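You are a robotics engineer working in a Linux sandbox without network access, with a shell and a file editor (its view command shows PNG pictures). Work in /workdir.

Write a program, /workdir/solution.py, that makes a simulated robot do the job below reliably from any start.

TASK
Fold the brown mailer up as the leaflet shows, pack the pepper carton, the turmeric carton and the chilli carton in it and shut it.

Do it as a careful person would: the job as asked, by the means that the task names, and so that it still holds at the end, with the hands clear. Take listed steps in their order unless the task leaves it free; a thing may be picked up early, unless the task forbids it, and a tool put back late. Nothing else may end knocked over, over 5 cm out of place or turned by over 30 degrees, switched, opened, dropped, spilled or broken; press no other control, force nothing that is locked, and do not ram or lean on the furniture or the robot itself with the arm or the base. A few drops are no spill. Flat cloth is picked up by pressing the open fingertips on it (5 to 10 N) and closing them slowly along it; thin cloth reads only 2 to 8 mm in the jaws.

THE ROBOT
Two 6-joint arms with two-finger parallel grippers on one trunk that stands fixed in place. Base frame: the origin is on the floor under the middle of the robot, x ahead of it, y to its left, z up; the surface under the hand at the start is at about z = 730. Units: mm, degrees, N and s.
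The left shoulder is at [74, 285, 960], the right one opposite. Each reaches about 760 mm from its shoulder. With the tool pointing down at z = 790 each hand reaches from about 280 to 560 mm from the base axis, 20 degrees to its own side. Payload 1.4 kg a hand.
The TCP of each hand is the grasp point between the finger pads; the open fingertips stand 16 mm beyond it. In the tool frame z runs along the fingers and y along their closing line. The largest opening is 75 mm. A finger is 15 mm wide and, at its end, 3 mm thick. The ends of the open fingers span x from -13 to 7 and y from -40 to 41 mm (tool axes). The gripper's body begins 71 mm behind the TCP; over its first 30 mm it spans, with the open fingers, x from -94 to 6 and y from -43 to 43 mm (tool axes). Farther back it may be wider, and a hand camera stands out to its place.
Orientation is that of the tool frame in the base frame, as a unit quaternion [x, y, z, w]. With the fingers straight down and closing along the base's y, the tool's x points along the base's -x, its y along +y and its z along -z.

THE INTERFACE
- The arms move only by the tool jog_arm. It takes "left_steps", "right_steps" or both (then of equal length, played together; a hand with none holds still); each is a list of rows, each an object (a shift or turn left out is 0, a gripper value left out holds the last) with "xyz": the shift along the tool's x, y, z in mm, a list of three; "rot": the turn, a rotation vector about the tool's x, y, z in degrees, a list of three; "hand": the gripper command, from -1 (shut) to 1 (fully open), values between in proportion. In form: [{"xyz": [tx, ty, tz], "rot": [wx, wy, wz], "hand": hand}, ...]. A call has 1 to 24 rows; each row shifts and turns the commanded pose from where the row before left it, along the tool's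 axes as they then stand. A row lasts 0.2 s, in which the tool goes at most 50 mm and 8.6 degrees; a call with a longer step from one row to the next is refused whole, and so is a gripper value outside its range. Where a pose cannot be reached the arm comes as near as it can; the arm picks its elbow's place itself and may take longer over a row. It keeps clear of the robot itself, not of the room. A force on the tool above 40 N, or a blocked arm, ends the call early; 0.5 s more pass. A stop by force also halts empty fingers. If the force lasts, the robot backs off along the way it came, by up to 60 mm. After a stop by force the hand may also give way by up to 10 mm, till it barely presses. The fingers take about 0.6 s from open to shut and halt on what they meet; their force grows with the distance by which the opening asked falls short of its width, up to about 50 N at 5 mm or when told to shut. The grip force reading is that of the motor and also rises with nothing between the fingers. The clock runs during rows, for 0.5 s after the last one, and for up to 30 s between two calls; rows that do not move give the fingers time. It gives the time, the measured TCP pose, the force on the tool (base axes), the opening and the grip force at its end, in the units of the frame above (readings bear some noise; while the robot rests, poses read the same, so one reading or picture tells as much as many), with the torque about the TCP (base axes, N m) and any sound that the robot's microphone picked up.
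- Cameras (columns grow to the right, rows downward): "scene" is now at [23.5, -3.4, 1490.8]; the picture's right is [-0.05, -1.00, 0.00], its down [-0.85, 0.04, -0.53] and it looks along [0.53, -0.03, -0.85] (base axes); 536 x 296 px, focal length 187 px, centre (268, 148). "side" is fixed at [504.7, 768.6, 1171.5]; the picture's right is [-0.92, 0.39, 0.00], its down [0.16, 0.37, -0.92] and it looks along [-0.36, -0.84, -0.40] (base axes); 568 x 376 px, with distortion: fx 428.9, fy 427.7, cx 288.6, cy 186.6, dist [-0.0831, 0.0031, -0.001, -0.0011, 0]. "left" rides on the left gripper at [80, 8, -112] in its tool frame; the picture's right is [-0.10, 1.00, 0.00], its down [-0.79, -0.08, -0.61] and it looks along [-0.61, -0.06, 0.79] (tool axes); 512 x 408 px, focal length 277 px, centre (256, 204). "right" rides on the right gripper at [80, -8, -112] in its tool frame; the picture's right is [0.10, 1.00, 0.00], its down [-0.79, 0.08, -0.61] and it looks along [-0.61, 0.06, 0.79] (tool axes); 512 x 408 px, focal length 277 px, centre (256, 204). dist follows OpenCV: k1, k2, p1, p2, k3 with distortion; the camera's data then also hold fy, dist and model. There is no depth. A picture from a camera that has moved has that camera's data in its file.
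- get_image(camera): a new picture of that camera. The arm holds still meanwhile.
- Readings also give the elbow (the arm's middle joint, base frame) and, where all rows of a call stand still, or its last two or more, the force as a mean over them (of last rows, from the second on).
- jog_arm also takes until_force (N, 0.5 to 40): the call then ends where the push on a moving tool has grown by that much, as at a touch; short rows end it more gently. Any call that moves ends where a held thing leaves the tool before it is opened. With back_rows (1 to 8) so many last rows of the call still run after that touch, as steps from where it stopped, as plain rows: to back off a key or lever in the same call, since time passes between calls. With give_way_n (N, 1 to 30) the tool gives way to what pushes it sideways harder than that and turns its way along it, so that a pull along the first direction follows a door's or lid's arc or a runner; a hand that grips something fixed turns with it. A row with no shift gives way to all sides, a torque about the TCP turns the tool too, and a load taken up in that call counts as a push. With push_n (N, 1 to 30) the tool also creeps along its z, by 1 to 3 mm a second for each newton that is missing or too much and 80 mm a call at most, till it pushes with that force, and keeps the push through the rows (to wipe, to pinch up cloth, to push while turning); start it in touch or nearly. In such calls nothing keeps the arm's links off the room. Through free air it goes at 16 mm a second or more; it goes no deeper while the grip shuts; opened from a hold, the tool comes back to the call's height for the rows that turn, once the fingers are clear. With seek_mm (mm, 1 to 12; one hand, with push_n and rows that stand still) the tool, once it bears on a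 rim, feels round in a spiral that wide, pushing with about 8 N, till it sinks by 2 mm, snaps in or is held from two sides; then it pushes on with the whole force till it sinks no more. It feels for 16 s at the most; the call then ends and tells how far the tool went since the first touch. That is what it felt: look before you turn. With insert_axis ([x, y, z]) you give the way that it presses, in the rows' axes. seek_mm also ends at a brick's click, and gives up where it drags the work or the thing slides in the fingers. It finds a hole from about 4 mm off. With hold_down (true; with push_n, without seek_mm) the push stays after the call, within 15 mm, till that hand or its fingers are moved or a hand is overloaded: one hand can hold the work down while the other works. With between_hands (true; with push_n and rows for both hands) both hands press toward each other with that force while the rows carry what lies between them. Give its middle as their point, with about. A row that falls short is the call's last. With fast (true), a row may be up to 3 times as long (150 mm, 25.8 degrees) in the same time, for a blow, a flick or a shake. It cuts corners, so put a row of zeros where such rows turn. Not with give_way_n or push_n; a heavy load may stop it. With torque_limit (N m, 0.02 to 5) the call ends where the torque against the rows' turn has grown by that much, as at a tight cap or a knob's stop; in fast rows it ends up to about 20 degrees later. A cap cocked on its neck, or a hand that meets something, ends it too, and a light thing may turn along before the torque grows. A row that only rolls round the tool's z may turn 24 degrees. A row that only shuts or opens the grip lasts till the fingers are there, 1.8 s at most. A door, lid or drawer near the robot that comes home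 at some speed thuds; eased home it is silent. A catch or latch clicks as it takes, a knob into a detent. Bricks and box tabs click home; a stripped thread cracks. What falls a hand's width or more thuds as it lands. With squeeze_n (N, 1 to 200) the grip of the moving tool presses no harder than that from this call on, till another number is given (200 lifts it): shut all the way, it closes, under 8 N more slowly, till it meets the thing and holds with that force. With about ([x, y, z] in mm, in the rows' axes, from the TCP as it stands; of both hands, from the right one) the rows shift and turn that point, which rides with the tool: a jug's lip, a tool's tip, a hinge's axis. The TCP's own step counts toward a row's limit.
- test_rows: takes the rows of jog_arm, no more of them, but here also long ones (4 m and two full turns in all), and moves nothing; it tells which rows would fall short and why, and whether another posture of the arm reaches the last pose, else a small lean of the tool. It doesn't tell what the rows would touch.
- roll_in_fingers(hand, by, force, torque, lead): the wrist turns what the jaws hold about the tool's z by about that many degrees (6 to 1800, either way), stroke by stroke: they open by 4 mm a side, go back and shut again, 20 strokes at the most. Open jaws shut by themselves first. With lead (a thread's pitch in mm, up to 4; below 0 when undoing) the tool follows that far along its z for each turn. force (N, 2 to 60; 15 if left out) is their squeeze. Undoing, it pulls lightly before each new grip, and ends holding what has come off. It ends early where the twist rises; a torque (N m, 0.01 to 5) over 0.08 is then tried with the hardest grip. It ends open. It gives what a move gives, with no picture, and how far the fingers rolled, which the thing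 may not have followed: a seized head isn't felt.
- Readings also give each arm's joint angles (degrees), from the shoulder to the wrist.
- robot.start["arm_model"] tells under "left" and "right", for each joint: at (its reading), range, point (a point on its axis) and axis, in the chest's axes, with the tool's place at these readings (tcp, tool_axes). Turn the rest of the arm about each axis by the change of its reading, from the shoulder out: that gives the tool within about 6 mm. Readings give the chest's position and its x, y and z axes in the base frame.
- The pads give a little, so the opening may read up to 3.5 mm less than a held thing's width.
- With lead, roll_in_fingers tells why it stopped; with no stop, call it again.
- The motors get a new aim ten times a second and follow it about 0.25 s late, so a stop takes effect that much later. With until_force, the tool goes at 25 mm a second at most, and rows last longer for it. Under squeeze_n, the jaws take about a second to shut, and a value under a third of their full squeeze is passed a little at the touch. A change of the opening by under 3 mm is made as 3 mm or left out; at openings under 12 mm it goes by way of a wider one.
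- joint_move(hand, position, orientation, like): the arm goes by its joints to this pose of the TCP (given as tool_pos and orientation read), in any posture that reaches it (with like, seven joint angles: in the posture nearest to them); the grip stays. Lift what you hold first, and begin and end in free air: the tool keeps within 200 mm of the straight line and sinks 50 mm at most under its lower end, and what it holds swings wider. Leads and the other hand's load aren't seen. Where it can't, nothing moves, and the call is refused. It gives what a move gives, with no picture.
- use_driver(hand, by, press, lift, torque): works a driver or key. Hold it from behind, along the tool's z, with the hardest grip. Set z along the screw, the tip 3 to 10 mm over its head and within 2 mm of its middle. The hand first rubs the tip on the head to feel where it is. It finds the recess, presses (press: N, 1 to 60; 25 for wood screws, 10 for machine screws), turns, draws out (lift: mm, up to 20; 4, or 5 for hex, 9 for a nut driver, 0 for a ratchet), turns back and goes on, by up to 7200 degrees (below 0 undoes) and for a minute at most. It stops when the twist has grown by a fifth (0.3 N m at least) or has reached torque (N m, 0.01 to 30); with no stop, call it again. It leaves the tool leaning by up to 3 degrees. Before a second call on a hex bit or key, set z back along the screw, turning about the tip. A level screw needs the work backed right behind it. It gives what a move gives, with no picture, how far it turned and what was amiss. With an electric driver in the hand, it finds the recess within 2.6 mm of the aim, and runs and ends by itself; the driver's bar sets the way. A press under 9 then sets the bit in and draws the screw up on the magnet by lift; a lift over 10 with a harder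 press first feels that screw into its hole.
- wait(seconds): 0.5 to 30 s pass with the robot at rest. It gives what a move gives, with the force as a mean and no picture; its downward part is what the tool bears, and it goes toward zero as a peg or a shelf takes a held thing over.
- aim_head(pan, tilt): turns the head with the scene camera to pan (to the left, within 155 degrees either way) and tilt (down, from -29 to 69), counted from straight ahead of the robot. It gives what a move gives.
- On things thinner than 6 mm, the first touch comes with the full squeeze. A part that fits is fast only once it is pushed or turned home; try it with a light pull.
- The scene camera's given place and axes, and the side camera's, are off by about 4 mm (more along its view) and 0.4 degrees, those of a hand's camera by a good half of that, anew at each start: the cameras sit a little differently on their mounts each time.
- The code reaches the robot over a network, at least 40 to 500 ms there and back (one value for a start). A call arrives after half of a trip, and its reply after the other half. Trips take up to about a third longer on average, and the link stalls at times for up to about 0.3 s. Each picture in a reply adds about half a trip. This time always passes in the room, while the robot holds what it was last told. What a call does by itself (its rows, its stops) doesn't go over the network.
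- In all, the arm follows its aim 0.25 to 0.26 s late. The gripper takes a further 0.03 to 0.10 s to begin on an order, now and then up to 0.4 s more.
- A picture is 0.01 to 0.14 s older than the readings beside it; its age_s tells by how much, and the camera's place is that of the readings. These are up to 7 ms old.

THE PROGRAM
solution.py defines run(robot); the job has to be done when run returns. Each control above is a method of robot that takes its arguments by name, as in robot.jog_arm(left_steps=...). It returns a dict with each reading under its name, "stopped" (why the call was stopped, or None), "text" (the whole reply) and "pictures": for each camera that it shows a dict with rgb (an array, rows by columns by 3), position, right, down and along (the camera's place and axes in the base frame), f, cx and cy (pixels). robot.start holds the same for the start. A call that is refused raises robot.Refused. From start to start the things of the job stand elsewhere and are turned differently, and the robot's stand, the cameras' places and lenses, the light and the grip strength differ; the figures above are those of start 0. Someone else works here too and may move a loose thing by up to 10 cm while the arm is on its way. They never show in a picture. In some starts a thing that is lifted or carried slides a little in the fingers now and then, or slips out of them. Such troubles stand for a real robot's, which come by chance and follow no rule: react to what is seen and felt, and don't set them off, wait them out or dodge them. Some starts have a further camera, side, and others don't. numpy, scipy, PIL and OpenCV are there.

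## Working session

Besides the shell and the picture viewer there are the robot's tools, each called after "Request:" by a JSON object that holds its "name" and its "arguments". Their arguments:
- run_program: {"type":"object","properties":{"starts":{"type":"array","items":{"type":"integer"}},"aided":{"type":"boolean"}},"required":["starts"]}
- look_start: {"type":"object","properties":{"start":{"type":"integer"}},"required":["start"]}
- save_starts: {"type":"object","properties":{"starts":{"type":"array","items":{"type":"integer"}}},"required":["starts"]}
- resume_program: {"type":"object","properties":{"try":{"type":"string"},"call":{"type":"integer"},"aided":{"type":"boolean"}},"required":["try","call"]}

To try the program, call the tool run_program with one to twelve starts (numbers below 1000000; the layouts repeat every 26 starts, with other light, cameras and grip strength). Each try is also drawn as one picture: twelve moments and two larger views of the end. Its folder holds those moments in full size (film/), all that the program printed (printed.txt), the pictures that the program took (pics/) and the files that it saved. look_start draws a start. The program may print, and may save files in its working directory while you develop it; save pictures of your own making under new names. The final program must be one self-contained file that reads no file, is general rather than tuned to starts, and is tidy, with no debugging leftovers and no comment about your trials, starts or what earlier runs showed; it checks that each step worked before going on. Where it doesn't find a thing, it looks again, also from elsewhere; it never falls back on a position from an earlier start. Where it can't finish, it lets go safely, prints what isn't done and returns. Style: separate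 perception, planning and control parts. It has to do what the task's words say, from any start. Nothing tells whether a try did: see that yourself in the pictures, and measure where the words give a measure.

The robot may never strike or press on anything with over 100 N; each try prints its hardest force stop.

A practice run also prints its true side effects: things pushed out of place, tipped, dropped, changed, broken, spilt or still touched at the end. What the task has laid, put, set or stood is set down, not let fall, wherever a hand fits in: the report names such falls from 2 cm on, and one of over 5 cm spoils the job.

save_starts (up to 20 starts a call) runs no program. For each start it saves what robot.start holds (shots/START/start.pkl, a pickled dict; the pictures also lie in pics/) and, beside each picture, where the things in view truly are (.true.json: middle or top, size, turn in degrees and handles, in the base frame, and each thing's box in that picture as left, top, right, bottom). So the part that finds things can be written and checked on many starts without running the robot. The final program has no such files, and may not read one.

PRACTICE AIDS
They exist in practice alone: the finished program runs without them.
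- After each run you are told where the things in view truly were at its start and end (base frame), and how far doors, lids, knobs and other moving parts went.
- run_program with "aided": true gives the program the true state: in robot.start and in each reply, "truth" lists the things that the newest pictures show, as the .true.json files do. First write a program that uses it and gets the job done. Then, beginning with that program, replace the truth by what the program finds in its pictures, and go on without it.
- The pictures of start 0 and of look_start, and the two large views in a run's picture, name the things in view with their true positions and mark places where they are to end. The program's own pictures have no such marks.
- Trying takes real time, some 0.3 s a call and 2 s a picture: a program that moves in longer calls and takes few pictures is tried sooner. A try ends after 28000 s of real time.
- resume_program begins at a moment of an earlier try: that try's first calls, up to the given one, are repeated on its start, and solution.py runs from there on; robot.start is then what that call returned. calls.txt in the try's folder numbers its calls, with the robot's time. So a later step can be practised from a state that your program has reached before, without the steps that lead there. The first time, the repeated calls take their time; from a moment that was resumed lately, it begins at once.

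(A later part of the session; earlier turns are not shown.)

```bash
cd /workdir && cat src/blank.py src/arms.py src/world.py src/main.py
```

```text
def mirrored(points):
    return [(-u, v) for u, v in points]


def symmetric(half):
    return half + mirrored(half[::-1])


def make_panels():
    """The blank, flat: name -> (parent, hinge point, hinge axis, outline). u points right, v to the lid."""
    notch = [(10.5, -98), (9.1, -92.8), (5.2, -88.9), (0.01, -87.5)]
    tuck = [(75, 188), (75, 216), (72.3, 226), (65, 233.3), (55, 236)]
    panels = {
        'base': (None, (0, 0), X, symmetric([(85.5, -46), (85.5, 46)])),
        'front': ('base', (0, -46), -X, symmetric([(83, -46), (83, -98)] + notch)),
        'back': ('base', (0, 46), X, symmetric([(83, 46), (83, 98)])),
        'lid': ('back', (0, 98), X, symmetric([(77, 98), (77, 188)])),
        'tuck': ('lid', (0, 188), X, symmetric(tuck))}
    ear = [(83, 48.5), (121, 48.5), (125, 52), (125, 80), (96, 96), (83, 96.5)]
    wing = [(77, 101), (85, 102.5), (95, 107), (105, 116), (114, 127), (121, 138), (121, 168), (77, 183)]
    inner = [(143, -43), (192.5, -40.5), (192.5, -9), (194.5, -8), (194.5, 8), (192.5, 9), (192.5, 40.5), (143, 43)]
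    for side, s in (('R', 1), ('L', -1)):
        for name, parent, u, outline in (
                ('fear', 'front', 83, [(u, -v) for u, v in ear]), ('bear', 'back', 83, ear), ('wing', 'lid', 77, wing),
                ('outer', 'base', 85.5, [(85.5, -47), (138, -47), (138, 47), (85.5, 47)]),
                ('top', 'outer' + side, 138, [(138, -43.5), (143, -43.5), (143, 43.5), (138, 43.5)]),
                ('inner', 'top' + side, 143, inner)):
            panels[name + side] = (parent, (s * u, 0), -s * Y, outline if s > 0 else mirrored(outline))
    return {n: (p, np.array([*h, 0.0]), a, np.array([[*q, 0.0] for q in o])) for n, (p, h, a, o) in panels.items()}


PANELS = make_panels()


def panel_frames(angles):
    """Where each panel's flat outline goes in the mailer's frame at these fold angles."""
    frames = {}
    for name, (parent, hinge, axis, _) in PANELS.items():
        frames[name] = np.eye(4) if parent is None else frames[parent] @ turn_about(hinge, axis, angles.get(name, 0.0))
    return frames


def make_labels():
    image = np.full((1000, 1000), -1, np.int16)
    for k, (_, _, _, outline) in enumerate(PANELS.values()):
        cv2.fillPoly(image, [np.int32((outline[:, :2] + 250) * 32)], k, shift=4)
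    return image


LABELS = make_labels()


def panel_at(points):
    """The number of the panel at these points of the flat blank, or -1."""
    cells = np.clip(np.rint((points[..., :2] + 250) * 2), 0, 999).astype(int)
    return LABELS[cells[..., 1], cells[..., 0]]


RIGHT, LEFT = 1, -1
TIP = np.array([0.0, 0.0, 16.0])


class Trouble(Exception):
    """A step that cannot be carried on as planned."""


class NoWay(Trouble):
    """A place to which a hand finds no way; nothing has moved."""


class Failure(Exception):
    """A step that did not work for all its tries."""


@dataclass
class Aim:
    """Where a point of the hand shall be, how the hand is turned and opened, and how hard it pushes there."""
    point: np.ndarray
    R: np.ndarray
    tip: np.ndarray = field(default_factory=TIP.copy)
    force: np.ndarray = field(default_factory=lambda: np.zeros(3))
    opening: float = 0.0

    def pose(self):
        return pose(self.R, self.point - self.R @ self.tip)

    def moved(self, shift):
        return replace(self, point=self.point + shift, force=np.zeros(3))

    def backed(self, way):
        return self.moved(-way * self.R[:, 2])

    def opened(self, opening):
        return replace(self, opening=float(opening))

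    def towards(self, goal, t):
        mix = lambda a, b: a + (b - a) * t
        return Aim(mix(self.point, goal.point), self.R @ from_rotvec(t * rotvec(self.R.T @ goal.R)),
                   mix(self.tip, goal.tip), mix(self.force, goal.force), mix(self.opening, goal.opening))


class Arm:
    """One arm: its geometry as calibrated, and what it was last told."""
    STIFFNESS = np.array([280.0, 280.0, 280.0, 22.0, 20.0, 15.0])
    USUAL = np.array([10.0, 40.0, 95.0, 35.0, 75.0, 0.0])

    def __init__(self, side, start):
        self.side = side
        self.name = 'right' if side == RIGHT else 'left'
        self.kin = Kinematics(start['arm_model'][self.name], np.array(start['chest position']))
        self.shape = ArmShape(self.kin, side)
        along, right = unit([-0.61, 0.061 * side, 0.792]), unit([0.1 * side, 1, 0])
        self.eye_design = pose(np.column_stack([right, np.cross(along, right), along]), [80, -8 * side, -111.5])
        self.set_errors(np.zeros(24))
        self.read(start)
        self.sent_opening = self.width
        self.forget()

    def set_errors(self, errors):
        """Six numbers each: the foot's pose, the joints' offsets, how these change with the angle, and the camera's seat."""
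        self.errors = errors
        foot, self.zeros, self.slopes, seat = errors.reshape(4, 6)
        self.mount = nudge(self.kin.base, foot)
        self.eye = self.eye_design @ nudge(np.zeros(3), seat)

    def recalibrate(self, errors):
        """Takes a new calibration; the hand stays where it is, so its aim changes."""
        q = self.solve(replace(self.aim, force=np.zeros(3)))
        self.set_errors(errors)
        T = self.pose_at(q)
        self.aim = replace(self.aim, point=apply(T, self.aim.tip), R=T[:3, :3])

    def swing(self, q):
        return np.sin(np.radians(q - self.USUAL))

    def offsets(self, q):
        return self.zeros + self.slopes * self.swing(q)

    def read(self, reply):
        n = self.name
        self.reading = pose(Rot.from_quat(reply[n + '_orientation']).as_matrix(), reply[n + '_tool_pos'])
        self.width = reply[n + '_gripper_width']
        self.force = np.array(reply.get(n + '_mean force', reply[n + '_contact_force']))

    def forget(self):
        """Take the measured pose for the commanded one."""
        self.command = self.reading.copy()
        self.rest_at(self.joints(), self.sent_opening)

    def rest_at(self, q, opening):
        T = self.pose_at(q)
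        self.aim = Aim(apply(T, TIP), T[:3, :3], opening=opening)

    def joints(self):
        return self.kin.ik(self.reading)

    def pose_at(self, q):
        return self.mount @ self.kin.fk(q + self.offsets(q))

    def where(self, tip=None):
        """Where a point of the hand is by the readings."""
        return apply(self.pose_at(self.joints()), self.aim.tip if tip is None else tip)

    def solve(self, aim):
        """The joint command for an aim, its push included."""
        q = self.kin.ik(inv(self.mount) @ aim.pose())
        if aim.force.any():
            q = q + np.degrees(self.kin.torques(q, apply(inv(self.mount), aim.point), aim.force) / self.STIFFNESS)
        return q - self.offsets(q - self.offsets(q))

    def margin(self, aim):
        return self.kin.margin(self.solve(aim))

    def nearest(self, aim):
        """The aim, with the hand leaned about its point as little as the joints need."""
        if self.margin(aim) > 1.5:
            return aim
        leaned = lambda turn: replace(aim, R=from_rotvec(turn) @ aim.R)
        turn, _ = climb(lambda turn: min(self.margin(leaned(turn)), 2) - 0.2 * np.linalg.norm(turn), np.zeros(3), [4, 4, 4])
        return leaned(turn) if np.linalg.norm(turn) < 11 else aim

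    def solids(self, q, opening):
        return self.shape.solids(q + self.offsets(q), opening, self.mount)


class Driver:
    """Turns aims and joint paths into the robot's rows."""
    ROWS, ROW_MM, ROW_DEG = 24, 48.0, 8.3

    def __init__(self, robot):
        self.robot = robot
        self.arms = {side: Arm(side, robot.start) for side in (RIGHT, LEFT)}
        self.heard = ''

    def note(self, reply):
        for arm in self.arms.values():
            arm.read(reply)
        self.reply = reply
        self.heard += str(reply.get('heard') or '')

    def sounds(self):
        """What was heard since this was last asked."""
        heard, self.heard = self.heard, ''
        return heard

    def move(self, ways, speed=60.0, rest=0):
        """Each hand goes through its aims on straight lines; the hands pass aims of the same number together."""
        ways = {s: [self.arms[s].nearest(aim) for aim in (w if isinstance(w, list) else [w])] for s, w in ways.items()}
        count = max(map(len, ways.values()))
        ways = {s: [self.arms[s].aim] + w + w[-1:] * (count - len(w)) for s, w in ways.items()}
        paths = {s: [] for s in ways}
        for k in range(count):
            rows = max(self.rows_between(w[k], w[k + 1], speed) for w in ways.values())
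            for s, w in ways.items():
                for t in np.arange(1, rows + 1) / rows:
                    aim = w[k].towards(w[k + 1], t)
                    q = self.arms[s].solve(aim)
                    if self.arms[s].kin.margin(q) < 0:
                        raise NoWay(f'the {self.arms[s].name} hand does not reach {aim.point.round()}')
                    paths[s].append((q, aim.opening))
        self.play(paths, rest)
        for s, w in ways.items():
            self.arms[s].aim = w[-1]

    @staticmethod
    def rows_between(a, b, speed):
        way = np.linalg.norm(b.point - a.point) + np.linalg.norm(b.force - a.force) + abs(b.opening - a.opening) / 3
        return max(1, int(np.ceil(max(way / (0.2 * speed), np.linalg.norm(rotvec(a.R.T @ b.R)) / 6.0) - 1e-6)))

    def play(self, paths, rest=0):
        """Runs lists of (joint angles, opening), one entry a row or more where the step is too long."""
        count = max(map(len, paths.values())) + rest
        paths = {s: p + p[-1:] * (count - len(p)) for s, p in paths.items()}
        rows = {s: [] for s in paths}
        for k in range(count):
            poses = {s: self.arms[s].kin.fk(p[k][0]) for s, p in paths.items()}
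            steps = {s: inv(self.arms[s].command) @ T for s, T in poses.items()}
            parts = 1 + int(max(max(np.linalg.norm(D[:3, 3]) / self.ROW_MM, np.linalg.norm(rotvec(D[:3, :3])) / self.ROW_DEG)
                                for D in steps.values()))
            for s, D in steps.items():
                rows[s] += self.split(self.arms[s], D, parts, paths[s][k][1], paths[s][-1][1])
                self.arms[s].command = poses[s]
        total = len(next(iter(rows.values())))
        size = int(np.ceil(total / np.ceil(total / self.ROWS)))
        for k in range(0, total, size):
            self.note(self.robot.jog_arm(**{self.arms[s].name + '_steps': r[k:k + size] for s, r in rows.items()}))
            hitch = self.reply['stopped'] or next((key for key in self.reply if 'out of reach' in key), None)
            if hitch:
                for s in rows:
                    self.arms[s].sent_opening = self.arms[s].width
                    self.arms[s].forget()
                raise Trouble(hitch)

    @staticmethod
    def split(arm, D, parts, opening, last_opening):
        turn = rotvec(D[:3, :3]) / parts
        rows = [{'xyz': (from_rotvec(turn * k).T @ D[:3, 3] / parts).round(4).tolist(), 'rot': turn.round(5).tolist()}
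                for k in range(parts)]
        change = abs(opening - arm.sent_opening)
        if change >= 3 or (change > 0.5 and opening == last_opening):
            rows[0]['hand'] = float(np.clip(opening / 37.5 - 1, -1, 1))
            arm.sent_opening = opening
        return rows

    def wait(self, seconds):
        self.note(self.robot.wait(seconds=seconds))


def panel_points(step=9.0):
    """Points spread over each panel and along its rim."""
    out = {}
    for name, (_, _, _, outline) in PANELS.items():
        rim = [a + (b - a) * t for a, b in zip(outline, np.roll(outline, -1, 0))
               for t in np.arange(0, 1, step / max(step, np.linalg.norm(b - a)))]
        lo, hi = outline.min(0), outline.max(0)
        contour = outline[:, :2].astype(np.float32)
        grid = [(u, v, 0.0) for u in np.arange(lo[0], hi[0], 1.6 * step) for v in np.arange(lo[1], hi[1], 1.6 * step)
                if cv2.pointPolygonTest(contour, (float(u), float(v)), True) > 4]
        out[name] = np.array(rim + grid)
    return out


PANEL_POINTS = panel_points()
SUFFIX = {RIGHT: 'R', LEFT: 'L'}
LOWEST = 'the lowest corner of the fingertips'
BOARD, BOARD_Z, BOARD_THICKNESS = np.array([900.0, 360.0]), 740.0, 10.0
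CARTON = np.array([40.0, 62.0, 17.0])
CARTON_TOP = np.array([(u, v, 0.5) for u in (-0.5, 0, 0.5) for v in (-0.5, -0.17, 0.17, 0.5)]) * CARTON
CARTON_CORNERS = np.array([(u, v, z) for u in (-0.5, 0.5) for v in (-0.5, 0.5) for z in (-0.5, 0.5)]) * CARTON


class World:
    """What is known of the things on the board. The board's y points away from the robot."""
    LEAFLET_GAP, LEAFLET_LEAN = 28.0, np.radians(30)

    def __init__(self):
        self.board = self.mailer = None
        self.angles = {name: 0.0 for name in PANELS if name != 'base'}
        self.cartons = {}

    def board_margin(self, points):
        """How far inside the board's edge these points are."""
        return (BOARD / 2 - np.abs((points[..., :2] - self.board[:2, 3]) @ self.board[:2, :2])).min(-1)

    def headroom(self, points):
        """How far points are above the board and in front of the leaflet, which leans back behind its far edge."""
        if self.board is None:
            return points[:, 2] - BOARD_Z
        _, y, z = apply(inv(self.board), points).T
        return np.minimum(z, (BOARD[1] / 2 + self.LEAFLET_GAP - y) * np.cos(self.LEAFLET_LEAN) + z * np.sin(self.LEAFLET_LEAN))

    def card(self, frame=None):
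        """Points all over the mailer, where it is or at another pose."""
        frame, folds = self.mailer if frame is None else frame, panel_frames(self.angles)
        return np.concatenate([apply(frame @ folds[name], points) for name, points in PANEL_POINTS.items()])

    def obstacles(self, but=None):
        """Points on all that stands above the board, with one carton left out."""
        points = [np.zeros((0, 3)) if self.mailer is None else self.card()]
        points = np.concatenate(points + [apply(T, CARTON_TOP) for name, T in self.cartons.items() if name != but])
        return points[points[:, 2] > BOARD_Z + 4]

    def in_box(self, name):
        return name in self.cartons and (np.abs(apply(inv(self.mailer), self.cartons[name][:3, 3])[:2]) < [70, 32]).all()

    def locked(self, side):
        outer, top, inner = (self.angles[name + SUFFIX[side]] for name in ('outer', 'top', 'inner'))
        return outer > 80 and outer + top + inner > 256


class Hand:
    """Aims of one hand, given in a frame and written for the right hand: the left one's are mirrored in u."""

    def __init__(self, frame, side, lean=(0, 0), camera=-45.0, tip=TIP, opening=0.0):
        self.frame, self.side = frame, side
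        self.usual = dict(lean=lean, camera=camera, tip=tip, opening=opening)

    def __call__(self, u, v, z, force=(0, 0, 0), **changes):
        style = {**self.usual, **changes}
        (lean_u, lean_v), s = style['lean'], self.side
        camera = style['camera'] if s == RIGHT else 180 - style['camera']
        R = from_rotvec([-lean_v, s * lean_u, 0]) @ rot(Z, camera) @ np.diag([1.0, -1.0, -1.0])
        if style['tip'] is LOWEST:
            tip = TIP + np.clip(-8 * R[2], -1, 1) * [7, 3 + style['opening'] / 2, 0]
        else:
            tip = np.array(style['tip'], float) * [1, s, 1]
        F = self.frame[:3, :3]
        return Aim(apply(self.frame, [s * u, v, z]), F @ R, tip, F @ (np.array(force, float) * [s, 1, 1]), float(style['opening']))


def run(robot):
    job = Job(robot)
    try:
        job.work()
    except (Failure, Trouble, robot.Refused) as failure:
        print(f'Not done: {failure}, and the steps after it.')
        job.give_up()
```

```bash
cd /workdir && cat src/x_dev.py tools/tr.sh tools/ed.py; cat tools/mock.py | head -120
```

```text
import pickle, zlib, time, traceback, sys
np.set_printoptions(suppress=True, precision=1, linewidth=160)
TRUE_NAMES = {'front wall': 'front', 'back wall': 'back', 'lid': 'lid', 'tuck flap': 'tuck'}
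for _s in ('left', 'right'):
    for _a, _b in (('front ear', 'fear'), ('back ear', 'bear'), ('lid wing', 'wing'), ('outer wall', 'outer'), ('wall top', 'top'), ('inner wall', 'inner')):
        TRUE_NAMES[f'{_s} {_a}'] = _b + _s[0].upper()


class Stop(Exception):
    pass


class Spy:
    """Wraps the robot: logs calls and keeps the newest truth."""
    def __init__(self, robot):
        self.robot, self.start, self.Refused = robot, robot.start, robot.Refused
        self.things, self.log, self.last, self.before, self.fresh = {}, [], robot.start, 0, set()
        self.see(robot.start)

    def see(self, r):
        for t in r.get('truth') or []:
            self.things[t['name']] = t

    def __getattr__(self, name):
        def call(**k):
            r = getattr(self.robot, name)(**k)
            self.see(r)
            if 'time' in r: self.last = r
            keep = {a: b for a, b in r.items() if a not in ('text', 'pictures')}
            if name == 'get_image':
                self.fresh |= {t['name'] for t in r.get('truth') or []}
                shot = r['pictures'][k['camera']]
                if shot: keep['shot'] = {a: b for a, b in shot.items() if a != 'rgb'}
            self.log.append(dict(call=name, args=k, reply=keep))
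            return r
        return call

    def calls(self):
        return self.before + len(self.log)

    def angles(self):
        return {TRUE_NAMES[n[13:]]: t['now'] for n, t in self.things.items() if 'now' in t and n[13:] in TRUE_NAMES}

    def pose(self, name, z):
        t = self.things[name]
        return level(t['centre'][0], t['centre'][1], t['yaw'], z)


def state_of(job):
    tr = job.eyes.tracker
    return dict(arms={s: (a.command, a.aim.__dict__, a.sent_opening, a.errors, a.reading, a.width) for s, a in job.arms.items()},
                world=pickle.loads(pickle.dumps(job.world.__dict__)), cov=tr.cov.copy(), fits=dict(tr.fits),
                own={k: v for k, v in job.__dict__.items() if isinstance(v, (int, float, str, bool, set, type(None))) and not k.startswith('x_')})


def restore(job, state):
    job.world.__dict__.update(state['world'])
    job.__dict__.update(state['own'])
    job.eyes.tracker.cov, job.eyes.tracker.fits = state['cov'], state['fits']
    for s, (command, aim, opening, errors, reading, width) in state['arms'].items():
        a = job.arms[s]
        a.set_errors(errors)
        a.command, a.aim, a.sent_opening, a.reading, a.width = command, Aim(**aim), opening, reading, width


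class DevJob(Job):
    def __init__(self, robot):
        self.spy = Spy(robot)
        self.x_mock = type(robot).__name__ == 'Mock'
        super().__init__(self.spy)
        self.shown, self.looks, self.trace, self.x_depth = {}, [], open('trace.txt', 'w'), 0
        if self.x_mock:
            return robot.attach(self)
        eyes, tracker = self.eyes, self.eyes.tracker
        picture, update, find, play = eyes.picture, tracker.update, eyes.find_cartons, self.driver.play

        def picture2(side=None):
            p = picture(side)
            p.call, p.readings = len(self.spy.log) - 1, {s: (a.reading, a.width) for s, a in self.arms.items()}
            return p

        def update2(pictures, far=False):
            state, unsure = state_of(self), [n for n, d in tracker.doubts().items() if d > 3]
            t0 = time.process_time()
            ok = update(pictures, far)
            fresh = {TRUE_NAMES.get(n[13:]) for n in self.spy.fresh}
            self.looks.append(dict(state=state, pictures=[(p.call, p.arm and p.arm.side, p.readings) for p in pictures], things=dict(self.spy.things), fresh=fresh, ok=ok))
            s = f'look{len(self.looks) - 1} {"".join(p.arm.name[0] if p.arm else "s" for p in pictures)} {tracker.share:.2f}{" FAR" * far}{"" if ok else " REJECTED"} {time.process_time() - t0:.1f}s'
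            if ok and 'brown mailer' in self.spy.things:
                D, A, doubts = inv(self.spy.pose('brown mailer', 741)) @ self.world.mailer, self.spy.angles(), tracker.doubts()
                s += f' dM{np.r_[D[:2, 3], heading(D)]}'
                s += ''.join(f' {n}{"" if n in fresh else "?"}={A[n]:.0f}:{self.world.angles[n] - A[n]:+.0f}' + (f'~{doubts[n]:.0f}' if doubts[n] > 3 else '')
                             for n in A if n in unsure or (n in fresh and abs(self.world.angles[n] - A[n]) > 4))
                self.spy.fresh = set()
            self.say(s, False)
            return ok

        def find2(pictures, *a):
            found = find(pictures, *a)
            s = 'cartons'
            for n, d in found.items():
                s += f' {n} ~{d:.0f}'
                if n + ' carton' in self.spy.things:
                    T = self.spy.pose(n + ' carton', 748)
                    D, B = inv(T) @ self.world.cartons[n], inv(self.spy.pose('brown mailer', 741)) @ T
                    s += f' at{T[:2, 3]} d{np.r_[(self.world.cartons[n] - T)[:2, 3], wrap(2 * heading(D)) / 2]}'
                    if np.abs(B[:2, 3]).max() < 80: s += f' BOX{np.r_[B[:2, 3], wrap(2 * heading(B)) / 2, self.spy.things[n + " carton"]["centre"][2]]}'
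            self.say(s, False)
            return found

        def play2(*a):
            try:
                play(*a)
            finally:
                st = [f for f in traceback.extract_stack() if f.name not in ('play2', 'move', 'ensure', '<lambda>', 'stroke')]
                self.say('/'.join(f.name for f in st[-2:]))

        eyes.picture, tracker.update, eyes.find_cartons, self.driver.play = picture2, update2, find2, play2

    def say(self, tag, moved=True):
        s = f"#{self.spy.calls()} {self.spy.last['time']:.0f}s {tag}"
        if moved and 'brown mailer' in self.spy.things:
            ang = {n: a for n, a in self.spy.angles().items() if abs(a - self.shown.get(n, 0)) > 1.6}
            self.shown.update(ang)
            t, M = self.spy.things['brown mailer'], self.world.mailer
            s += f" M{t['centre'][0]:.0f},{t['centre'][1]:.0f},{t['yaw']:.0f}" + (f" tilt{t['tilt']}" if t['tilt'] else '') + ''.join(f' {n}={a:.0f}' for n, a in ang.items())
            for side, arm in self.arms.items():
                if M is not None and (arm.name + '_steps') in self.spy.log[-1]['args'] and 'reach' not in tag:
                    f = np.array([side, 1, 1])
                    s += f" |{arm.name[0]} {(apply(inv(M), arm.where()) * f).round(0)} e{(M[:3, :3].T @ (arm.where() - arm.aim.point) * f).round(0) if 0 else ''} F{(M[:3, :3].T @ arm.force * f).round(0)} w{arm.width:.0f}".replace('. ', ' ').replace('.]', ']').replace(' e ', ' ')
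            if self.spy.last.get('heard'): s += f" HEARD {self.spy.last['heard']}"
        print(s, file=self.trace, flush=True)

    def ensure(self, what, done, action, tries=3):
        def action2():
            n = self.spy.calls()
            if self.x_mock:
                print('==', what)
            else:
                self.say(f'== {what}', False)
                if self.x_depth == 1:
                    print(f"#{n} {self.spy.last['time']:.0f}s {what}")
                    pickle.dump(dict(state_of(self), things=self.spy.things, calls=n, model=self.spy.start['arm_model'], key=self.spy.last['left_tool_pos']), open(f'cp_{n:03d}.pkl', 'wb'))
            if STOP and STOP in what:
                raise Stop()
            try:
                action()
            except Trouble as t:
                self.say(f'TROUBLE {t}', False)
                raise
        self.x_depth += 1
        try:
            super().ensure(what, done, action2, tries)
        finally:
            self.x_depth -= 1

    def save(self):
        pickle.dump({'log': self.spy.log, 'start': {k: v for k, v in self.spy.start.items() if k != 'pictures'}, 'looks': self.looks, 'before': self.spy.before}, open('log.pkl', 'wb'))


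def run(robot):
    states = pickle.loads(zlib.decompress(bytes.fromhex(RESUME))) if RESUME else []
    state = min(states, key=lambda s: np.abs(np.subtract(s['key'], robot.start['left_tool_pos'])).sum()) if states else None
    if state:
        robot.start.setdefault('arm_model', state['model'])
        robot.start['truth'] = list(state['things'].values())
    job = DevJob(robot)
    if state:
        restore(job, state)
        job.spy.before = state['calls']
    try:
        (EXPERIMENT or Job.work)(job)
        print('ALL DONE', job.spy.last['time'])
    except Stop:
        print('stopped', job.spy.last['time'])
    except Exception:
        print("CRASH", " < ".join(f"{f.name}:{f.lineno}" for f in traceback.extract_tb(sys.exc_info()[2])[::-1][:6]), repr(sys.exc_info()[1]))
    if not job.x_mock:
        job.save()
#!/bin/bash
# tr.sh run from-pattern [lines]
grep -v "reach M[-0-9,]*\( tilt[0-9]*\)\?$" /workdir/runs/$1/trace.txt | sed -n "/$2/,\$p" | sed 's/action2\///' | cut -c1-${W:-190} | head -${3:-40}
def sub(f,a,b,n=1):
    f='/workdir/src/'+f+'.py'; s=open(f).read(); assert s.count(a)>=1,(f,a); open(f,'w').write(s.replace(a,b) if n==0 else s.replace(a,b,n))
def cut(f,a,b,new=''):
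    f='/workdir/src/'+f+'.py'; s=open(f).read(); i=s.index(a); j=s.index(b,i+1) if b else len(s); open(f,'w').write(s[:i]+new+s[j:])
# kinematic mock: plays solution.py (dev build) with perfect perception, reports clearances after each move
import sys,os,copy,pickle,json,glob,time,traceback
sys.path.insert(0,'/workdir/tools')
import numpy as np, geo
from dev import tile
G={'__name__':'sol'}; exec(compile(open('/workdir/solution.py').read(),'solution.py','exec'),G); globals().update({k:v for k,v in G.items() if not k.startswith('__')})
NAMES=[f'f{i}' for i in range(6) for s in 'ab']+['body','motor','cam','rod','j5','l4','j4','fore']
BOARDS={1:(449,53),2:(520,-18),4:(520,-18),11:(484,-14),15:(414,18),19:(449,-18)}
LEVEL=int(os.environ.get('ALL',0))
class Mock:
    class Refused(Exception): pass
    def __init__(s,n=1):
        s.start=pickle.load(open(f'/workdir/shots/{n}/start.pkl','rb')); s.num=n
        T={}
        for f in glob.glob(f'/workdir/shots/{n}/pics/*.true.json'):
            for t in json.load(open(f))['things']: T[t['name']]=t
        s.things=T
        s.T={h:pose(Rot.from_quat(s.start[h+'_orientation']).as_matrix(),s.start[h+'_tool_pos']) for h in ('left','right')}
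        s.w={h:75 for h in s.T}; s.t=0; s.n=0; s.worst={}; s.ims=[]; s.tags=[]
    def attach(s,job):
        s.job=job; w=job.world; tr=job.eyes.tracker; P=lambda t,z: level(*t['centre'][:2],t['yaw'],z)
        def blank(scene):
            b=s.things.get('sample parcel work board'); w.board=P(b,740) if b else level(*BOARDS[s.num],-45,740)
            if w.mailer is None:
                w.mailer=P(s.things['brown mailer'],741)
                for c in ('pepper','turmeric','chilli'): w.cartons[c]=P(s.things[c+' carton'],748.5)
            return True
        def update(pictures,far=False):
            s.t+=1
            for p in pictures:
                if p.arm: tr.fits[p.arm.side]+=1
            return True
        def picture(side=None):
            s.t+=.5; return type('P',(),{'arm':job.arms.get(side)})
        job.eyes.find_blank=job.eyes.find_mailer=blank; tr.update=update; job.eyes.picture=picture
        job.eyes.find_cartons=lambda p,names=('pepper','turmeric','chilli'): {n:1 for n in names if n in w.cartons}
        play,stroke=job.driver.play,job.stroke
        def play2(*a):
            play(*a)
            st=[f.name for f in traceback.extract_stack() if f.name not in ('play2','move','ensure','<lambda>','stroke','stroke2','action2')]
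            s.tag='/'.join(st[-2:]); s.pending and s.mark(s.tag)
        def stroke2(side,keys,speed=60.,rest=0):
            s.pending=False
            for k,key in enumerate(keys):
                stroke(side,[key],speed); s.t-=.9*(k>0); s.mark(f'{s.tag}.{k}')
            s.pending=True
        s.pending=True; job.driver.play=play2; job.stroke=stroke2; job.say=lambda t,m=True: print('   ',t)
        G['print']=lambda *a,**k: None if str(a[0]).startswith('==') and not LEVEL else print(*a,**k)
        job.driver.sounds=lambda:'click'
    def low(s,k,v,info):
        if k not in s.worst or v<s.worst[k][0]: s.worst[k]=(v,info)
    def check(s):
        S={}
        for a in s.job.arms.values():
            q=a.kin.ik(s.T[a.name]); S[a.name]=so=a.solids(q,s.w[a.name]); p,r=so.beads()
            room=np.minimum(q-a.kin.limits[:,0],a.kin.limits[:,1]-q); room[2]-=20
            s.low(a.name[0]+'m',room.min(),f'j{room.argmin()+1}')
            s.low(a.name[0]+'plat',(PLATFORM.distances(p)-r).min(),'')
            s.low(a.name[0]+'floor',(s.job.world.headroom(p)-r)[so.owner>=10].min(),'')
        p,r=S['left'].beads(); d=S['right'].distances(p)-r; s.low('arms',d.min(),NAMES[d.min(1).argmin()]); s.S=S
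    def mark(s,tag):
        s.check(); w=s.job.world; fr=panel_frames(w.angles); out=''
        for h,so in s.S.items():
            hits=[]
            for n,p in [] if w.mailer is None else [(n,apply(w.mailer@fr[n],p)) for n,p in PANEL_POINTS.items()]+[(n,apply(T,CARTON_TOP)) for n,T in w.cartons.items()]:
                P=p[p[:,2]>745]
                if len(P):
                    d=so.distances(P).min(1)
                    if d.min()<5: hits.append(f'{n}:{NAMES[d.argmin()]}:{d.min():.0f}')
            if hits: out+=f' {h[0]}[{" ".join(hits)}]'
        lim={'m':4,'plat':9,'floor':-1,'arms':18}
        bad=' '.join(f'{k}={v[0]:.0f}{v[1]}' for k,v in s.worst.items() if v[0]<lim[k if k=='arms' else k[1:]])
        rep=bad==getattr(s,'bad',''); s.bad=bad
        if (bad and not rep) or (out and LEVEL) or LEVEL>1: print(f'{s.t:4.0f}s {tag:14s}',out if LEVEL else '','  !!'+bad if bad else '')
        s.worst={}
        if any(a in tag for a in sys.argv[1:]):
            hands={a.name:(a.pose_at(a.kin.ik(s.T[a.name])),s.w[a.name]) for a in s.job.arms.values()}
            for eye in json.loads(os.environ.get('EYES','[[60,-520,330],[520,160,300]]')):
                s.ims.append(geo.scene(w.mailer,w.angles,hands,eye,tag,620,size=(480,400)))
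    def reply(s):
        s.n+=1
        r=dict(time=s.t,stopped=None,text='')
        for h in s.T:
            r[h+'_tool_pos']=s.T[h][:3,3].tolist(); r[h+'_orientation']=Rot.from_matrix(s.T[h][:3,:3]).as_quat().tolist()
            r[h+'_contact_force']=[0,0,4.]; r[h+'_gripper_width']=38.2 if abs(s.w[h]-30)<.1 and any(f.name in ('take_carton','pack') for f in traceback.extract_stack()) else s.w[h]
        return r
    def jog_arm(s,left_steps=None,right_steps=None,**k):
        S={h:v for h,v in (('left',left_steps),('right',right_steps)) if v}
        for i in range(len(next(iter(S.values())))):
            for h,v in S.items():
                assert np.linalg.norm(v[i]['xyz'])<=50 and np.linalg.norm(v[i]['rot'])<=8.6
                s.T[h]=s.T[h]@pose(from_rotvec(v[i].get('rot',[0,0,0])),v[i].get('xyz',[0,0,0]))
                if 'hand' in v[i]: s.w[h]=(v[i]['hand']+1)*37.5
            s.t+=.2; s.check()
        s.t+=.9
        return s.reply()
    def wait(s,seconds): s.t+=seconds; return s.reply()
    def aim_head(s,**k): return s.reply()
os.chdir('/tmp')
for n in os.environ.get('START','1').split(','):
    m=Mock(int(n)); t0=time.time(); print('######## start',n)
    G['run'](m); print('cpu',round(time.time()-t0))
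    if m.ims: tile(m.ims,4,'m')
```

```bash
cd /workdir && cat src/track.py
```

```text
CREASES = [name for name in PANELS if name != 'base']
NUMBER = {name: k for k, name in enumerate(PANELS)}


def lineage(name):
    return [] if name == 'base' else lineage(PANELS[name][0]) + [name]


class Edges:
    """Short straight pieces of the mailer's cut edges and creases, and of the board's rim."""
    SAMPLES = 8
    BOARD = len(PANELS)

    def __init__(self):
        rows = []
        for k, (parent, _, _, outline) in enumerate(PANELS.values()):
            for points in self.pieces(outline, 22):
                along = unit(points[-1] - points[0])
                beside = set(panel_at(points.mean(0) + np.outer([-1, 1], np.cross(along, Z))).tolist()) - {k}
                if beside <= {-1, NUMBER.get(parent)}:
                    rows.append((points, k, max(beside, default=-1)))
        corners = np.array([[1, 1, 0], [-1, 1, 0], [-1, -1, 0], [1, -1, 0]]) * [*BOARD / 2, 0]
        rows += [(points, self.BOARD, -1) for points in self.pieces(corners, 45)]
        self.points, self.panel, self.mate = map(np.array, zip(*rows))
        self.moved_by = np.array([[crease in lineage(name) for crease in CREASES] for name in [*PANELS, 'base']])[self.panel]

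    def pieces(self, outline, longest):
        for a, b in zip(outline, np.roll(outline, -1, 0)):
            count = int(np.ceil(np.linalg.norm(b - a) / longest))
            if np.linalg.norm(b - a) > 8:
                t = (np.arange(count * self.SAMPLES) + 0.5) / (count * self.SAMPLES)
                yield from (a + (b - a) * t[:, None]).reshape(count, -1, 3)


EDGES = Edges()


def covered(points, eye, frames, exempt=lambda panel: False):
    """Which points lie behind a panel of the mailer."""
    hidden = np.zeros(points.shape[:-1], bool)
    way = np.linalg.norm(points - eye, axis=-1)
    for k, T in enumerate(frames):
        p, e = (points - T[:3, 3]) @ T[:3, :3], (eye - T[:3, 3]) @ T[:3, :3]
        t = p[..., 2] / (p[..., 2] - e[2] + 1e-9)
        hidden |= (t * way > 1.5) & (t < 1) & (panel_at(p + t[..., None] * (e - p)) == k) & np.logical_not(exempt(k))
    return hidden


class Sighting:
    """The pieces of edge that a picture should show, and how strongly it shows an edge at each offset across them."""
    PAD = 9

    def __init__(self, picture, mailer, board, angles, reach, wanted=True):
        self.picture, eye = picture, picture.camera[:3, 3]
        self.frames = np.array([mailer @ F for F in panel_frames(angles).values()] + [board])
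        self.reach, index = reach, np.flatnonzero(np.broadcast_to(wanted, len(EDGES.panel)))
        frames, flat = self.frames[EDGES.panel[index]], EDGES.points[index].copy()
        local_eye = np.einsum('nji,nj->ni', frames[:, :3, :3], eye - frames[:, :3, 3])
        on_board, crease = EDGES.panel[index] == EDGES.BOARD, EDGES.mate[index] >= 0
        side_seen = ((local_eye - flat[:, 0]) * np.cross(flat[:, -1] - flat[:, 0], Z)).sum(1) > 0
        flat[..., 2] = np.select([crease, on_board & side_seen], [0.8 * np.sign(local_eye[:, 2]), -BOARD_THICKNESS])[:, None]
        points = flat @ frames[:, :3, :3].transpose(0, 2, 1) + frames[:, None, :3, 3]
        pixels, depth = picture.project(points)
        own = lambda k: ((EDGES.panel[index] == k) | (EDGES.mate[index] == k))[:, None]
        shown = (picture.sample(picture.free, pixels) > 0.99) & (depth > 30) & ~covered(points, eye, self.frames[:-1], own)
        run = pixels[:, -1] - pixels[:, 0]
        length = np.linalg.norm(run, axis=1)
        keep = (shown.sum(1) >= 5) & (length > 2.5) & (depth.min(1) > 30)
        self.index, self.points, self.on_board = index[keep], points[keep].mean(1), on_board[keep]
        if not keep.any():
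            return
        self.pixels, shown, frames = pixels[keep].mean(1), shown[keep], frames[keep]
        self.normals = run[keep] @ [[0, 1], [-1, 0]] / length[keep, None]
        local = apply(inv(picture.camera), self.points)
        slant = (self.normals * local[:, :2]).sum(1) / local[:, 2]
        self.gradient = np.column_stack([self.normals, -slant]) * picture.f / local[:, 2:] @ picture.camera[:3, :3].T
        fold = np.array([0.0] + [angles[name] for name in CREASES] + [0.0])[EDGES.panel[self.index]]
        self.band = crease[keep] & (np.abs(fold) < 25) & (local_eye[keep, 2] > 0)
        in_plane = np.linalg.norm(np.cross(self.gradient, frames[:, :3, 2]), axis=1)
        self.step = np.where(self.band, np.clip(in_plane, 0.6, 2.5), 1.0)
        self.weight = np.minimum(1, length[keep] * shown.mean(1) / 10) * np.where(self.on_board, 0.5, 1)
        offsets = np.arange(-reach - self.PAD, reach + self.PAD + 1)[:, None, None] * (self.step[:, None] * self.normals)
        grid = pixels[keep][:, None] + offsets.transpose(1, 0, 2)[:, :, None]
        free = picture.sample(picture.free, grid) * shown[:, None]
        profile = (picture.sample(picture.tones, grid) * free[..., None]).sum(2) / (free.sum(2)[..., None] + 1e-6)
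        self.table = self.respond(profile, free.sum(2) > 3.5)

    def respond(self, profile, known):
        """Cut edges and folds show as a step or a thin dark line, flat creases as a dark band."""
        span = lambda data, a, b: sum(np.roll(data, -t, 1) for t in range(a, b + 1)) / (b - a + 1)
        light = profile[..., 0]
        step = (span(profile, 1, 2) - span(profile, -2, -1)) / STEP_SCALE
        line = (np.minimum(span(light, 2, 3), span(light, -3, -2)) - light) / LINE_SCALE
        band = ((span(light, 4, 6) + span(light, -6, -4)) / 2 - span(light, -1, 1)
                - 0.3 * np.abs(span(light, 4, 6) - span(light, -6, -4))) / BAND_SCALE
        power = np.where(self.band[:, None], np.maximum(band, 0) ** 2, (step ** 2).sum(2) + np.maximum(line, 0) ** 2)
        strength = np.log1p(power) * (np.where(self.band[:, None], span(known * 1.0, -6, 6), span(known * 1.0, -3, 3)) > 0.99)
        return np.tanh(np.maximum(strength - span(strength, -5, 5), 0) / PEAK_SCALE)[:, self.PAD:-self.PAD]

    def peaks(self):
        """The offset (pixels) and strength of the likeliest edge across each piece."""
        ticks = np.arange(-self.reach, self.reach + 1)
        best = (self.table * np.exp(-0.5 * (ticks / self.reach) ** 2)).argmax(1)
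        near = self.table ** 2 * (np.abs(ticks - ticks[best, None]) <= 2)
        return (near @ ticks) / (near.sum(1) + 1e-9) * self.step, self.table[np.arange(len(best)), best]

    def support(self):
        """How well each piece is borne out close to its expected place."""
        return self.table[:, self.reach - 1:self.reach + 2].max(1)


LINE_SCALE, BAND_SCALE, PEAK_SCALE = 0.025, 0.02, 0.8


def twists(T):
    """Columns of (turn, shift) for a degree about, and a millimetre along, each axis of a frame."""
    turns = T[:3, :3] * np.pi / 180
    return np.block([[turns, np.zeros((3, 3))], [np.cross(T[:3, 3], turns.T).T, T[:3, :3]]])


def hinge_twist(T, point, axis):
    turn = T[:3, :3] @ axis * np.pi / 180
    return np.r_[turn, np.cross(apply(T, point), turn)]


def joined(sightings, part):
    """One array for the pieces of all pictures."""
    return np.concatenate([part(seen) for seen in sightings] or [[]])


class Tracker:
    """Keeps the mailer's pose, its fold angles and the arms' calibration in step with the pictures (a Kalman filter).

    The state ends with what holds for one look only: how the mailer rocks, and how each hand wobbles."""
    MAILER, BOARD, FOLDS = slice(0, 3), slice(3, 6), slice(6, 22)
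    ARM, KEPT, ROCK = {RIGHT: slice(22, 46), LEFT: slice(46, 70)}, slice(0, 70), slice(70, 73)
    LEVEL, UPRIGHT = [3, 4, 2], [0, 1, 5]
    ARM_SPREAD = [0.7] * 3 + [7, 7, 3] + [1.2, 1.5, 1.5, 2.2, 2.2, 2.5] + [0.5, 1.2, 1.2, 1.2, 1.2, 0.7] + [0.3] * 3 + [1.5, 1.5, 2.5]
    ROCK_SPREAD, WOBBLE_SPREAD = [0.7, 0.7, 0.7], [0.25] * 3 + [0.8] * 3
    FINGERTIPS = np.array([[6.3, -39.5, 16.0], [6.3, 39.5, 16.0]])
    UNSURE, BORNE_OUT = 3.0, 0.6

    def __init__(self, arms, world):
        self.arms, self.world = arms, world
        self.cov = np.diag(np.r_[[5, 5, 1.5], [6, 6, 0.7], [0.3] * 16, self.ARM_SPREAD * 2] ** 2)
        self.random = np.random.default_rng(0)
        self.pictures, self.fits = [], dict.fromkeys(arms, 0)

    def loosen(self, shift=0.0, turn=0.0, **folds):
        """The mailer may have moved, and these creases turned, by about so much."""
        more = np.zeros(len(self.cov))
        more[self.MAILER] = np.square([shift, shift, turn])
        more[self.FOLDS] = np.maximum(np.square([folds.get(name, 0.0) for name in CREASES]) - np.diag(self.cov)[self.FOLDS], 0)
        self.cov += np.diag(more)

    def doubts(self):
        return dict(zip(CREASES, np.sqrt(np.diag(self.cov)[self.FOLDS])))

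    def knows_arms(self, closely=False):
        """Whether both arms have been seen in a first few postures, or in many."""
        return min(self.fits.values()) >= (8 if closely else 2)

    def wobble(self, picture):
        first = self.ROCK.stop + 6 * self.pictures.index(picture)
        return slice(first, first + 6)

    def gather(self):
        w, x = self.world, np.zeros(self.ROCK.stop + 6 * len(self.pictures))
        x[self.MAILER], x[self.BOARD] = ([*T[:2, 3], heading(T)] for T in (w.mailer, w.board))
        x[self.FOLDS] = [w.angles[name] for name in CREASES]
        for side, arm in self.arms.items():
            x[self.ARM[side]] = arm.errors
        return x

    def adopt(self, x):
        w = self.world
        w.mailer, w.board = level(*x[self.MAILER], BOARD_Z + 1), level(*x[self.BOARD], BOARD_Z)
        w.angles.update(zip(CREASES, x[self.FOLDS]))
        for side, arm in self.arms.items():
            arm.recalibrate(x[self.ARM[side]].copy())
        self.place_cameras(x)

    def place_cameras(self, x):
        for side, arm in self.arms.items():
            arm.set_errors(x[self.ARM[side]])
        for picture in self.pictures:
            if picture.arm:
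                picture.follow_arm(x[self.wobble(picture)])

    def sight(self, x, reach, wanted=True):
        """The edges as they would lie in the pictures if the state were x."""
        self.place_cameras(x)
        mailer = level(*x[self.MAILER], BOARD_Z + 1) @ nudge(np.zeros(3), np.insert(x[self.ROCK], [2, 2, 2], 0))
        model = mailer, level(*x[self.BOARD], BOARD_Z), dict(zip(CREASES, x[self.FOLDS]))
        return [seen for picture in self.pictures if len((seen := Sighting(picture, *model, reach, wanted)).index)]

    def slopes(self, seen):
        """By how many pixels each piece moves across itself for each part of the state."""
        lever, picture = np.column_stack([np.cross(seen.points, seen.gradient), seen.gradient]), seen.picture
        J, on_mailer = np.zeros((len(lever), self.ROCK.stop + 6 * len(self.pictures))), ~seen.on_board[:, None]
        mailer, board = (twists(pose(np.eye(3), T[:3, 3])) for T in seen.frames[[0, -1]])
        J[:, self.MAILER] = lever @ mailer[:, self.LEVEL] * on_mailer
        J[:, self.ROCK] = lever @ twists(seen.frames[0])[:, self.UPRIGHT] * on_mailer
        J[:, self.BOARD] = lever @ board[:, self.LEVEL] * ~on_mailer
        hinges = [hinge_twist(seen.frames[NUMBER[name]], *PANELS[name][1:3]) for name in CREASES]
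        J[:, self.FOLDS] = lever @ np.transpose(hinges) * EDGES.moved_by[seen.index]
        if arm := picture.arm:
            q = picture.joints
            links = arm.mount @ np.array(arm.kin.frames(q + arm.offsets(q)))
            joints = np.transpose([hinge_twist(*joint) for joint in zip(links, arm.kin.points, arm.kin.axes)])
            parts = [twists(pose(np.eye(3), arm.kin.base)), joints, joints * arm.swing(q), twists(picture.camera)]
            J[:, self.ARM[arm.side]] = -lever @ np.hstack(parts)
            J[:, self.wobble(picture)] = -lever @ twists(picture.tool)
        return J

    def search(self, x, cov, wanted):
        """The likeliest state over a wide range, found by drawing ever closer samples."""
        J = joined(self.sight(x, 2, wanted), lambda seen: self.slopes(seen) / seen.step[:, None])
        if len(J) < 8:
            return x
        spread = np.sqrt(np.percentile(((J @ cov) * J).sum(1), 80))
        reach = int(np.clip(3 * spread, 6, 70))
        sightings = self.sight(x, reach, wanted)
        table, weight = joined(sightings, lambda seen: seen.table), joined(sightings, lambda seen: seen.weight)
        values, vectors = np.linalg.eigh(cov)
        root = vectors * np.sqrt(np.maximum(values, 0))
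        _, sizes, modes = np.linalg.svd(J @ root, full_matrices=False)
        basis = root @ modes[sizes >= min(0.3 * np.sqrt(len(J)), sizes[0])].T
        moves, rows, ticks = np.float32(J @ basis), np.arange(len(J)), np.arange(-reach, reach + 1)

        def scores(z, width):
            soft = (table[:, :, None] * np.exp(-0.5 * ((ticks[:, None] - ticks) / width) ** 2, dtype=np.float32)).max(1)
            soft = np.pad((soft - soft.mean(1, keepdims=True) * (reach > 12)) * weight[:, None], ((0, 0), (1, 1)))
            cells = np.clip(np.float32(z) @ moves.T + reach + 1.5, 0, len(ticks) + 1).astype(np.int32)
            return soft[rows, cells].sum(1) - 0.25 * (z ** 2).sum(1)

        z, width = self.random.normal(size=(6000, basis.shape[1])) * 1.2, max(spread / 4, 1.5)
        whitening = 1 / np.sqrt((moves ** 2).mean(0))
        for _ in range(9):
            best = z[np.argsort(scores(z, width))[-40:]]
            z = np.repeat(best, 40, 0)
            z += self.random.normal(size=z.shape) * np.minimum(0.7 * width * whitening, 0.6) * (np.arange(len(z)) % 40 > 0)[:, None]
            width = max(0.72 * width, 1.2)
        return x + basis @ best[-1]

    def scan(self, x, crease, unsure):
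        """The angle of one crease at which the panels that hang on it are borne out best."""
        k = self.FOLDS.start + CREASES.index(crease)
        others = [n for n, name in enumerate(CREASES) if name in unsure and crease in lineage(name)[:-1]]
        wanted = EDGES.moved_by[:, CREASES.index(crease)] & ~(EDGES.moved_by[:, others].any(1) & (EDGES.mate != NUMBER[crease]))
        wanted &= (EDGES.panel != NUMBER[crease]) | (EDGES.mate < 0)

        def score(angle):
            sightings = self.sight(np.r_[x[:k], angle, x[k + 1:]], 2, wanted)
            surprise = min(0.25 * ((angle - x[k]) / unsure[crease]) ** 2, 2.0)
            return joined(sightings, lambda seen: (seen.support() - 0.3) * seen.weight).sum() - surprise

        return max([x[k], *np.arange(-46, 136, 2.0)], key=score)

    def hunt(self, pictures):
        """Places (x, y, yaw) far around the last one at which the mailer's edges lie best on like edges of the pictures."""
        world, yaws = self.world, np.arange(-52, 53, 4.0)
        shifts = np.mgrid[-138:139:6, -138:139:6, :1].reshape(3, -1).T
        scores = np.zeros((len(yaws), len(shifts)))
        for picture in pictures:
            maps = picture.edge_maps()
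            for row, yaw in zip(scores, yaws):
                seen = Sighting(picture, world.mailer @ pose(rot(Z, yaw)), world.board, world.angles, 1, EDGES.panel < EDGES.BOARD)
                if len(seen.index):
                    pixels = np.clip(picture.project(seen.points + shifts[:, None])[0] + 0.5, 0, np.array(maps.shape[1::-1]) - 1).astype(int)
                    ways = np.rint(np.arctan2(*seen.normals.T[::-1]) / np.pi * maps.shape[2]).astype(int) % maps.shape[2]
                    row += maps[pixels[..., 1], pixels[..., 0], ways] @ seen.weight
        for _ in range(3):
            k, n = np.unravel_index(scores.argmax(), scores.shape)
            yield [*(world.mailer[:3, 3] + shifts[n])[:2], heading(world.mailer) + yaws[k]]
            scores[np.ix_(np.abs(yaws - yaws[k]) < 10, np.linalg.norm(shifts - shifts[n], axis=1) < 20)] = -np.inf

    def fingertips(self, picture):
        """Rows of (slopes, miss in pixels) that tie the camera's seat to the open fingertips in its picture."""
        rows, seat = [], slice(self.ARM[picture.arm.side].stop - 6, self.ARM[picture.arm.side].stop)
        for tip in apply(picture.tool, self.FINGERTIPS):
            pixel, _ = picture.project(tip)
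            grid = pixel + np.dstack(np.meshgrid(np.arange(-12, 12, 0.25), np.arange(-12, 16, 0.25)))
            light = np.exp(picture.sample(picture.tones, grid)[..., 0])
            dark, bright = np.percentile(light[-16:], 20), np.percentile(light[:12], 5)
            finger = light < (dark + bright) / 2
            top = finger.any(1).argmax()
            cap = grid[top:top + 8][finger[top:top + 8]]
            if bright > 2 * dark and finger[top:].any(1).all() and 12 < top < 84 and np.ptp(cap[:, 0]) < 9:
                miss = np.array([cap[:, 0].mean(), cap[0, 1]]) - pixel
                J = np.zeros((2, self.ROCK.stop + 6 * len(self.pictures)))
                moved = [picture.camera @ inv(nudge(np.zeros(3), change)) @ inv(picture.camera) for change in np.eye(6)]
                J[:, seat] = np.transpose([picture.project(apply(T, tip))[0] - pixel for T in moved])
                if miss @ np.linalg.solve(J[:, seat] @ self.cov[seat, seat] @ J[:, seat].T + np.eye(2), miss) < 14:
                    rows += zip(J, miss)
        return rows

    def refine(self, prior, x, cov, wanted=True):
        """The state and its covariance after pulling each piece to the edge next to it."""
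        after = cov
        for reach in (4, 3, 3):
            sightings = self.sight(x, reach, wanted)
            if not sightings:
                break
            miss, strength = joined(sightings, lambda seen: np.transpose(seen.peaks())).T
            noise = 1.0 + (0.8 * joined(sightings, lambda seen: np.linalg.norm(seen.gradient, axis=1))) ** 2
            weight = joined(sightings, lambda seen: seen.weight) * np.maximum(strength - 0.15, 0) / (noise + miss ** 2)
            J = joined(sightings, self.slopes)
            for picture in self.pictures:
                for row, off in self.fingertips(picture) if picture.arm and picture.opening > 73 else ():
                    J, miss, weight = np.vstack([J, row]), np.r_[miss, off], np.r_[weight, 0.5]
            after = np.linalg.solve(np.eye(len(x)) + cov @ (J.T * weight) @ J, cov)
            x = prior + after @ (J.T * weight) @ (miss + J @ (x - prior))
        return x, (after + after.T) / 2

    def fit(self, start):
        """The share of the mailer's edges that the pictures bear out, the state and its covariance, from a first guess."""
        cov = np.diag(np.r_[np.zeros(self.KEPT.stop), self.ROCK_SPREAD, self.WOBBLE_SPREAD * len(self.pictures)] ** 2)
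        cov[self.KEPT, self.KEPT] = self.cov
        unsure = {name: doubt for name, doubt in self.doubts().items() if doubt > self.UNSURE}
        loose = EDGES.moved_by[:, [CREASES.index(name) for name in unsure]].sum(1)
        sure = loose <= (np.isin(EDGES.panel, [NUMBER[name] for name in unsure]) & (EDGES.mate >= 0))
        prior, x = start.copy(), self.search(start, cov, sure)
        if unsure:
            x, _ = self.refine(prior, x, cov, sure)
        for crease in unsure:
            k = self.FOLDS.start + CREASES.index(crease)
            prior[k] = x[k] = self.scan(x, crease, unsure)
        x, cov = self.refine(prior, x, cov)
        self.sightings = self.sight(x, 2)
        weight = joined(self.sightings, lambda seen: seen.weight * ~seen.on_board)
        return joined(self.sightings, Sighting.support) @ weight / (weight.sum() + 3), x, cov[self.KEPT, self.KEPT]

    def update(self, pictures, far=False):
        """Fits the model to pictures, near the last pose or far around it, and keeps a fit that they bear out."""
        self.pictures = pictures
        before = self.gather()
        starts = [np.r_[place, before[self.MAILER.stop:]] for place in self.hunt(pictures)] if far else [before]
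        self.share, x, cov = max(map(self.fit, starts), key=lambda fit: fit[0])
        self.place_cameras(before)
        if self.share < self.BORNE_OUT:
            return False
        for side, arm in self.arms.items():
            self.fits[side] += any(picture.arm is arm for picture in pictures)
        self.cov = cov
        self.adopt(x)
        return True
```

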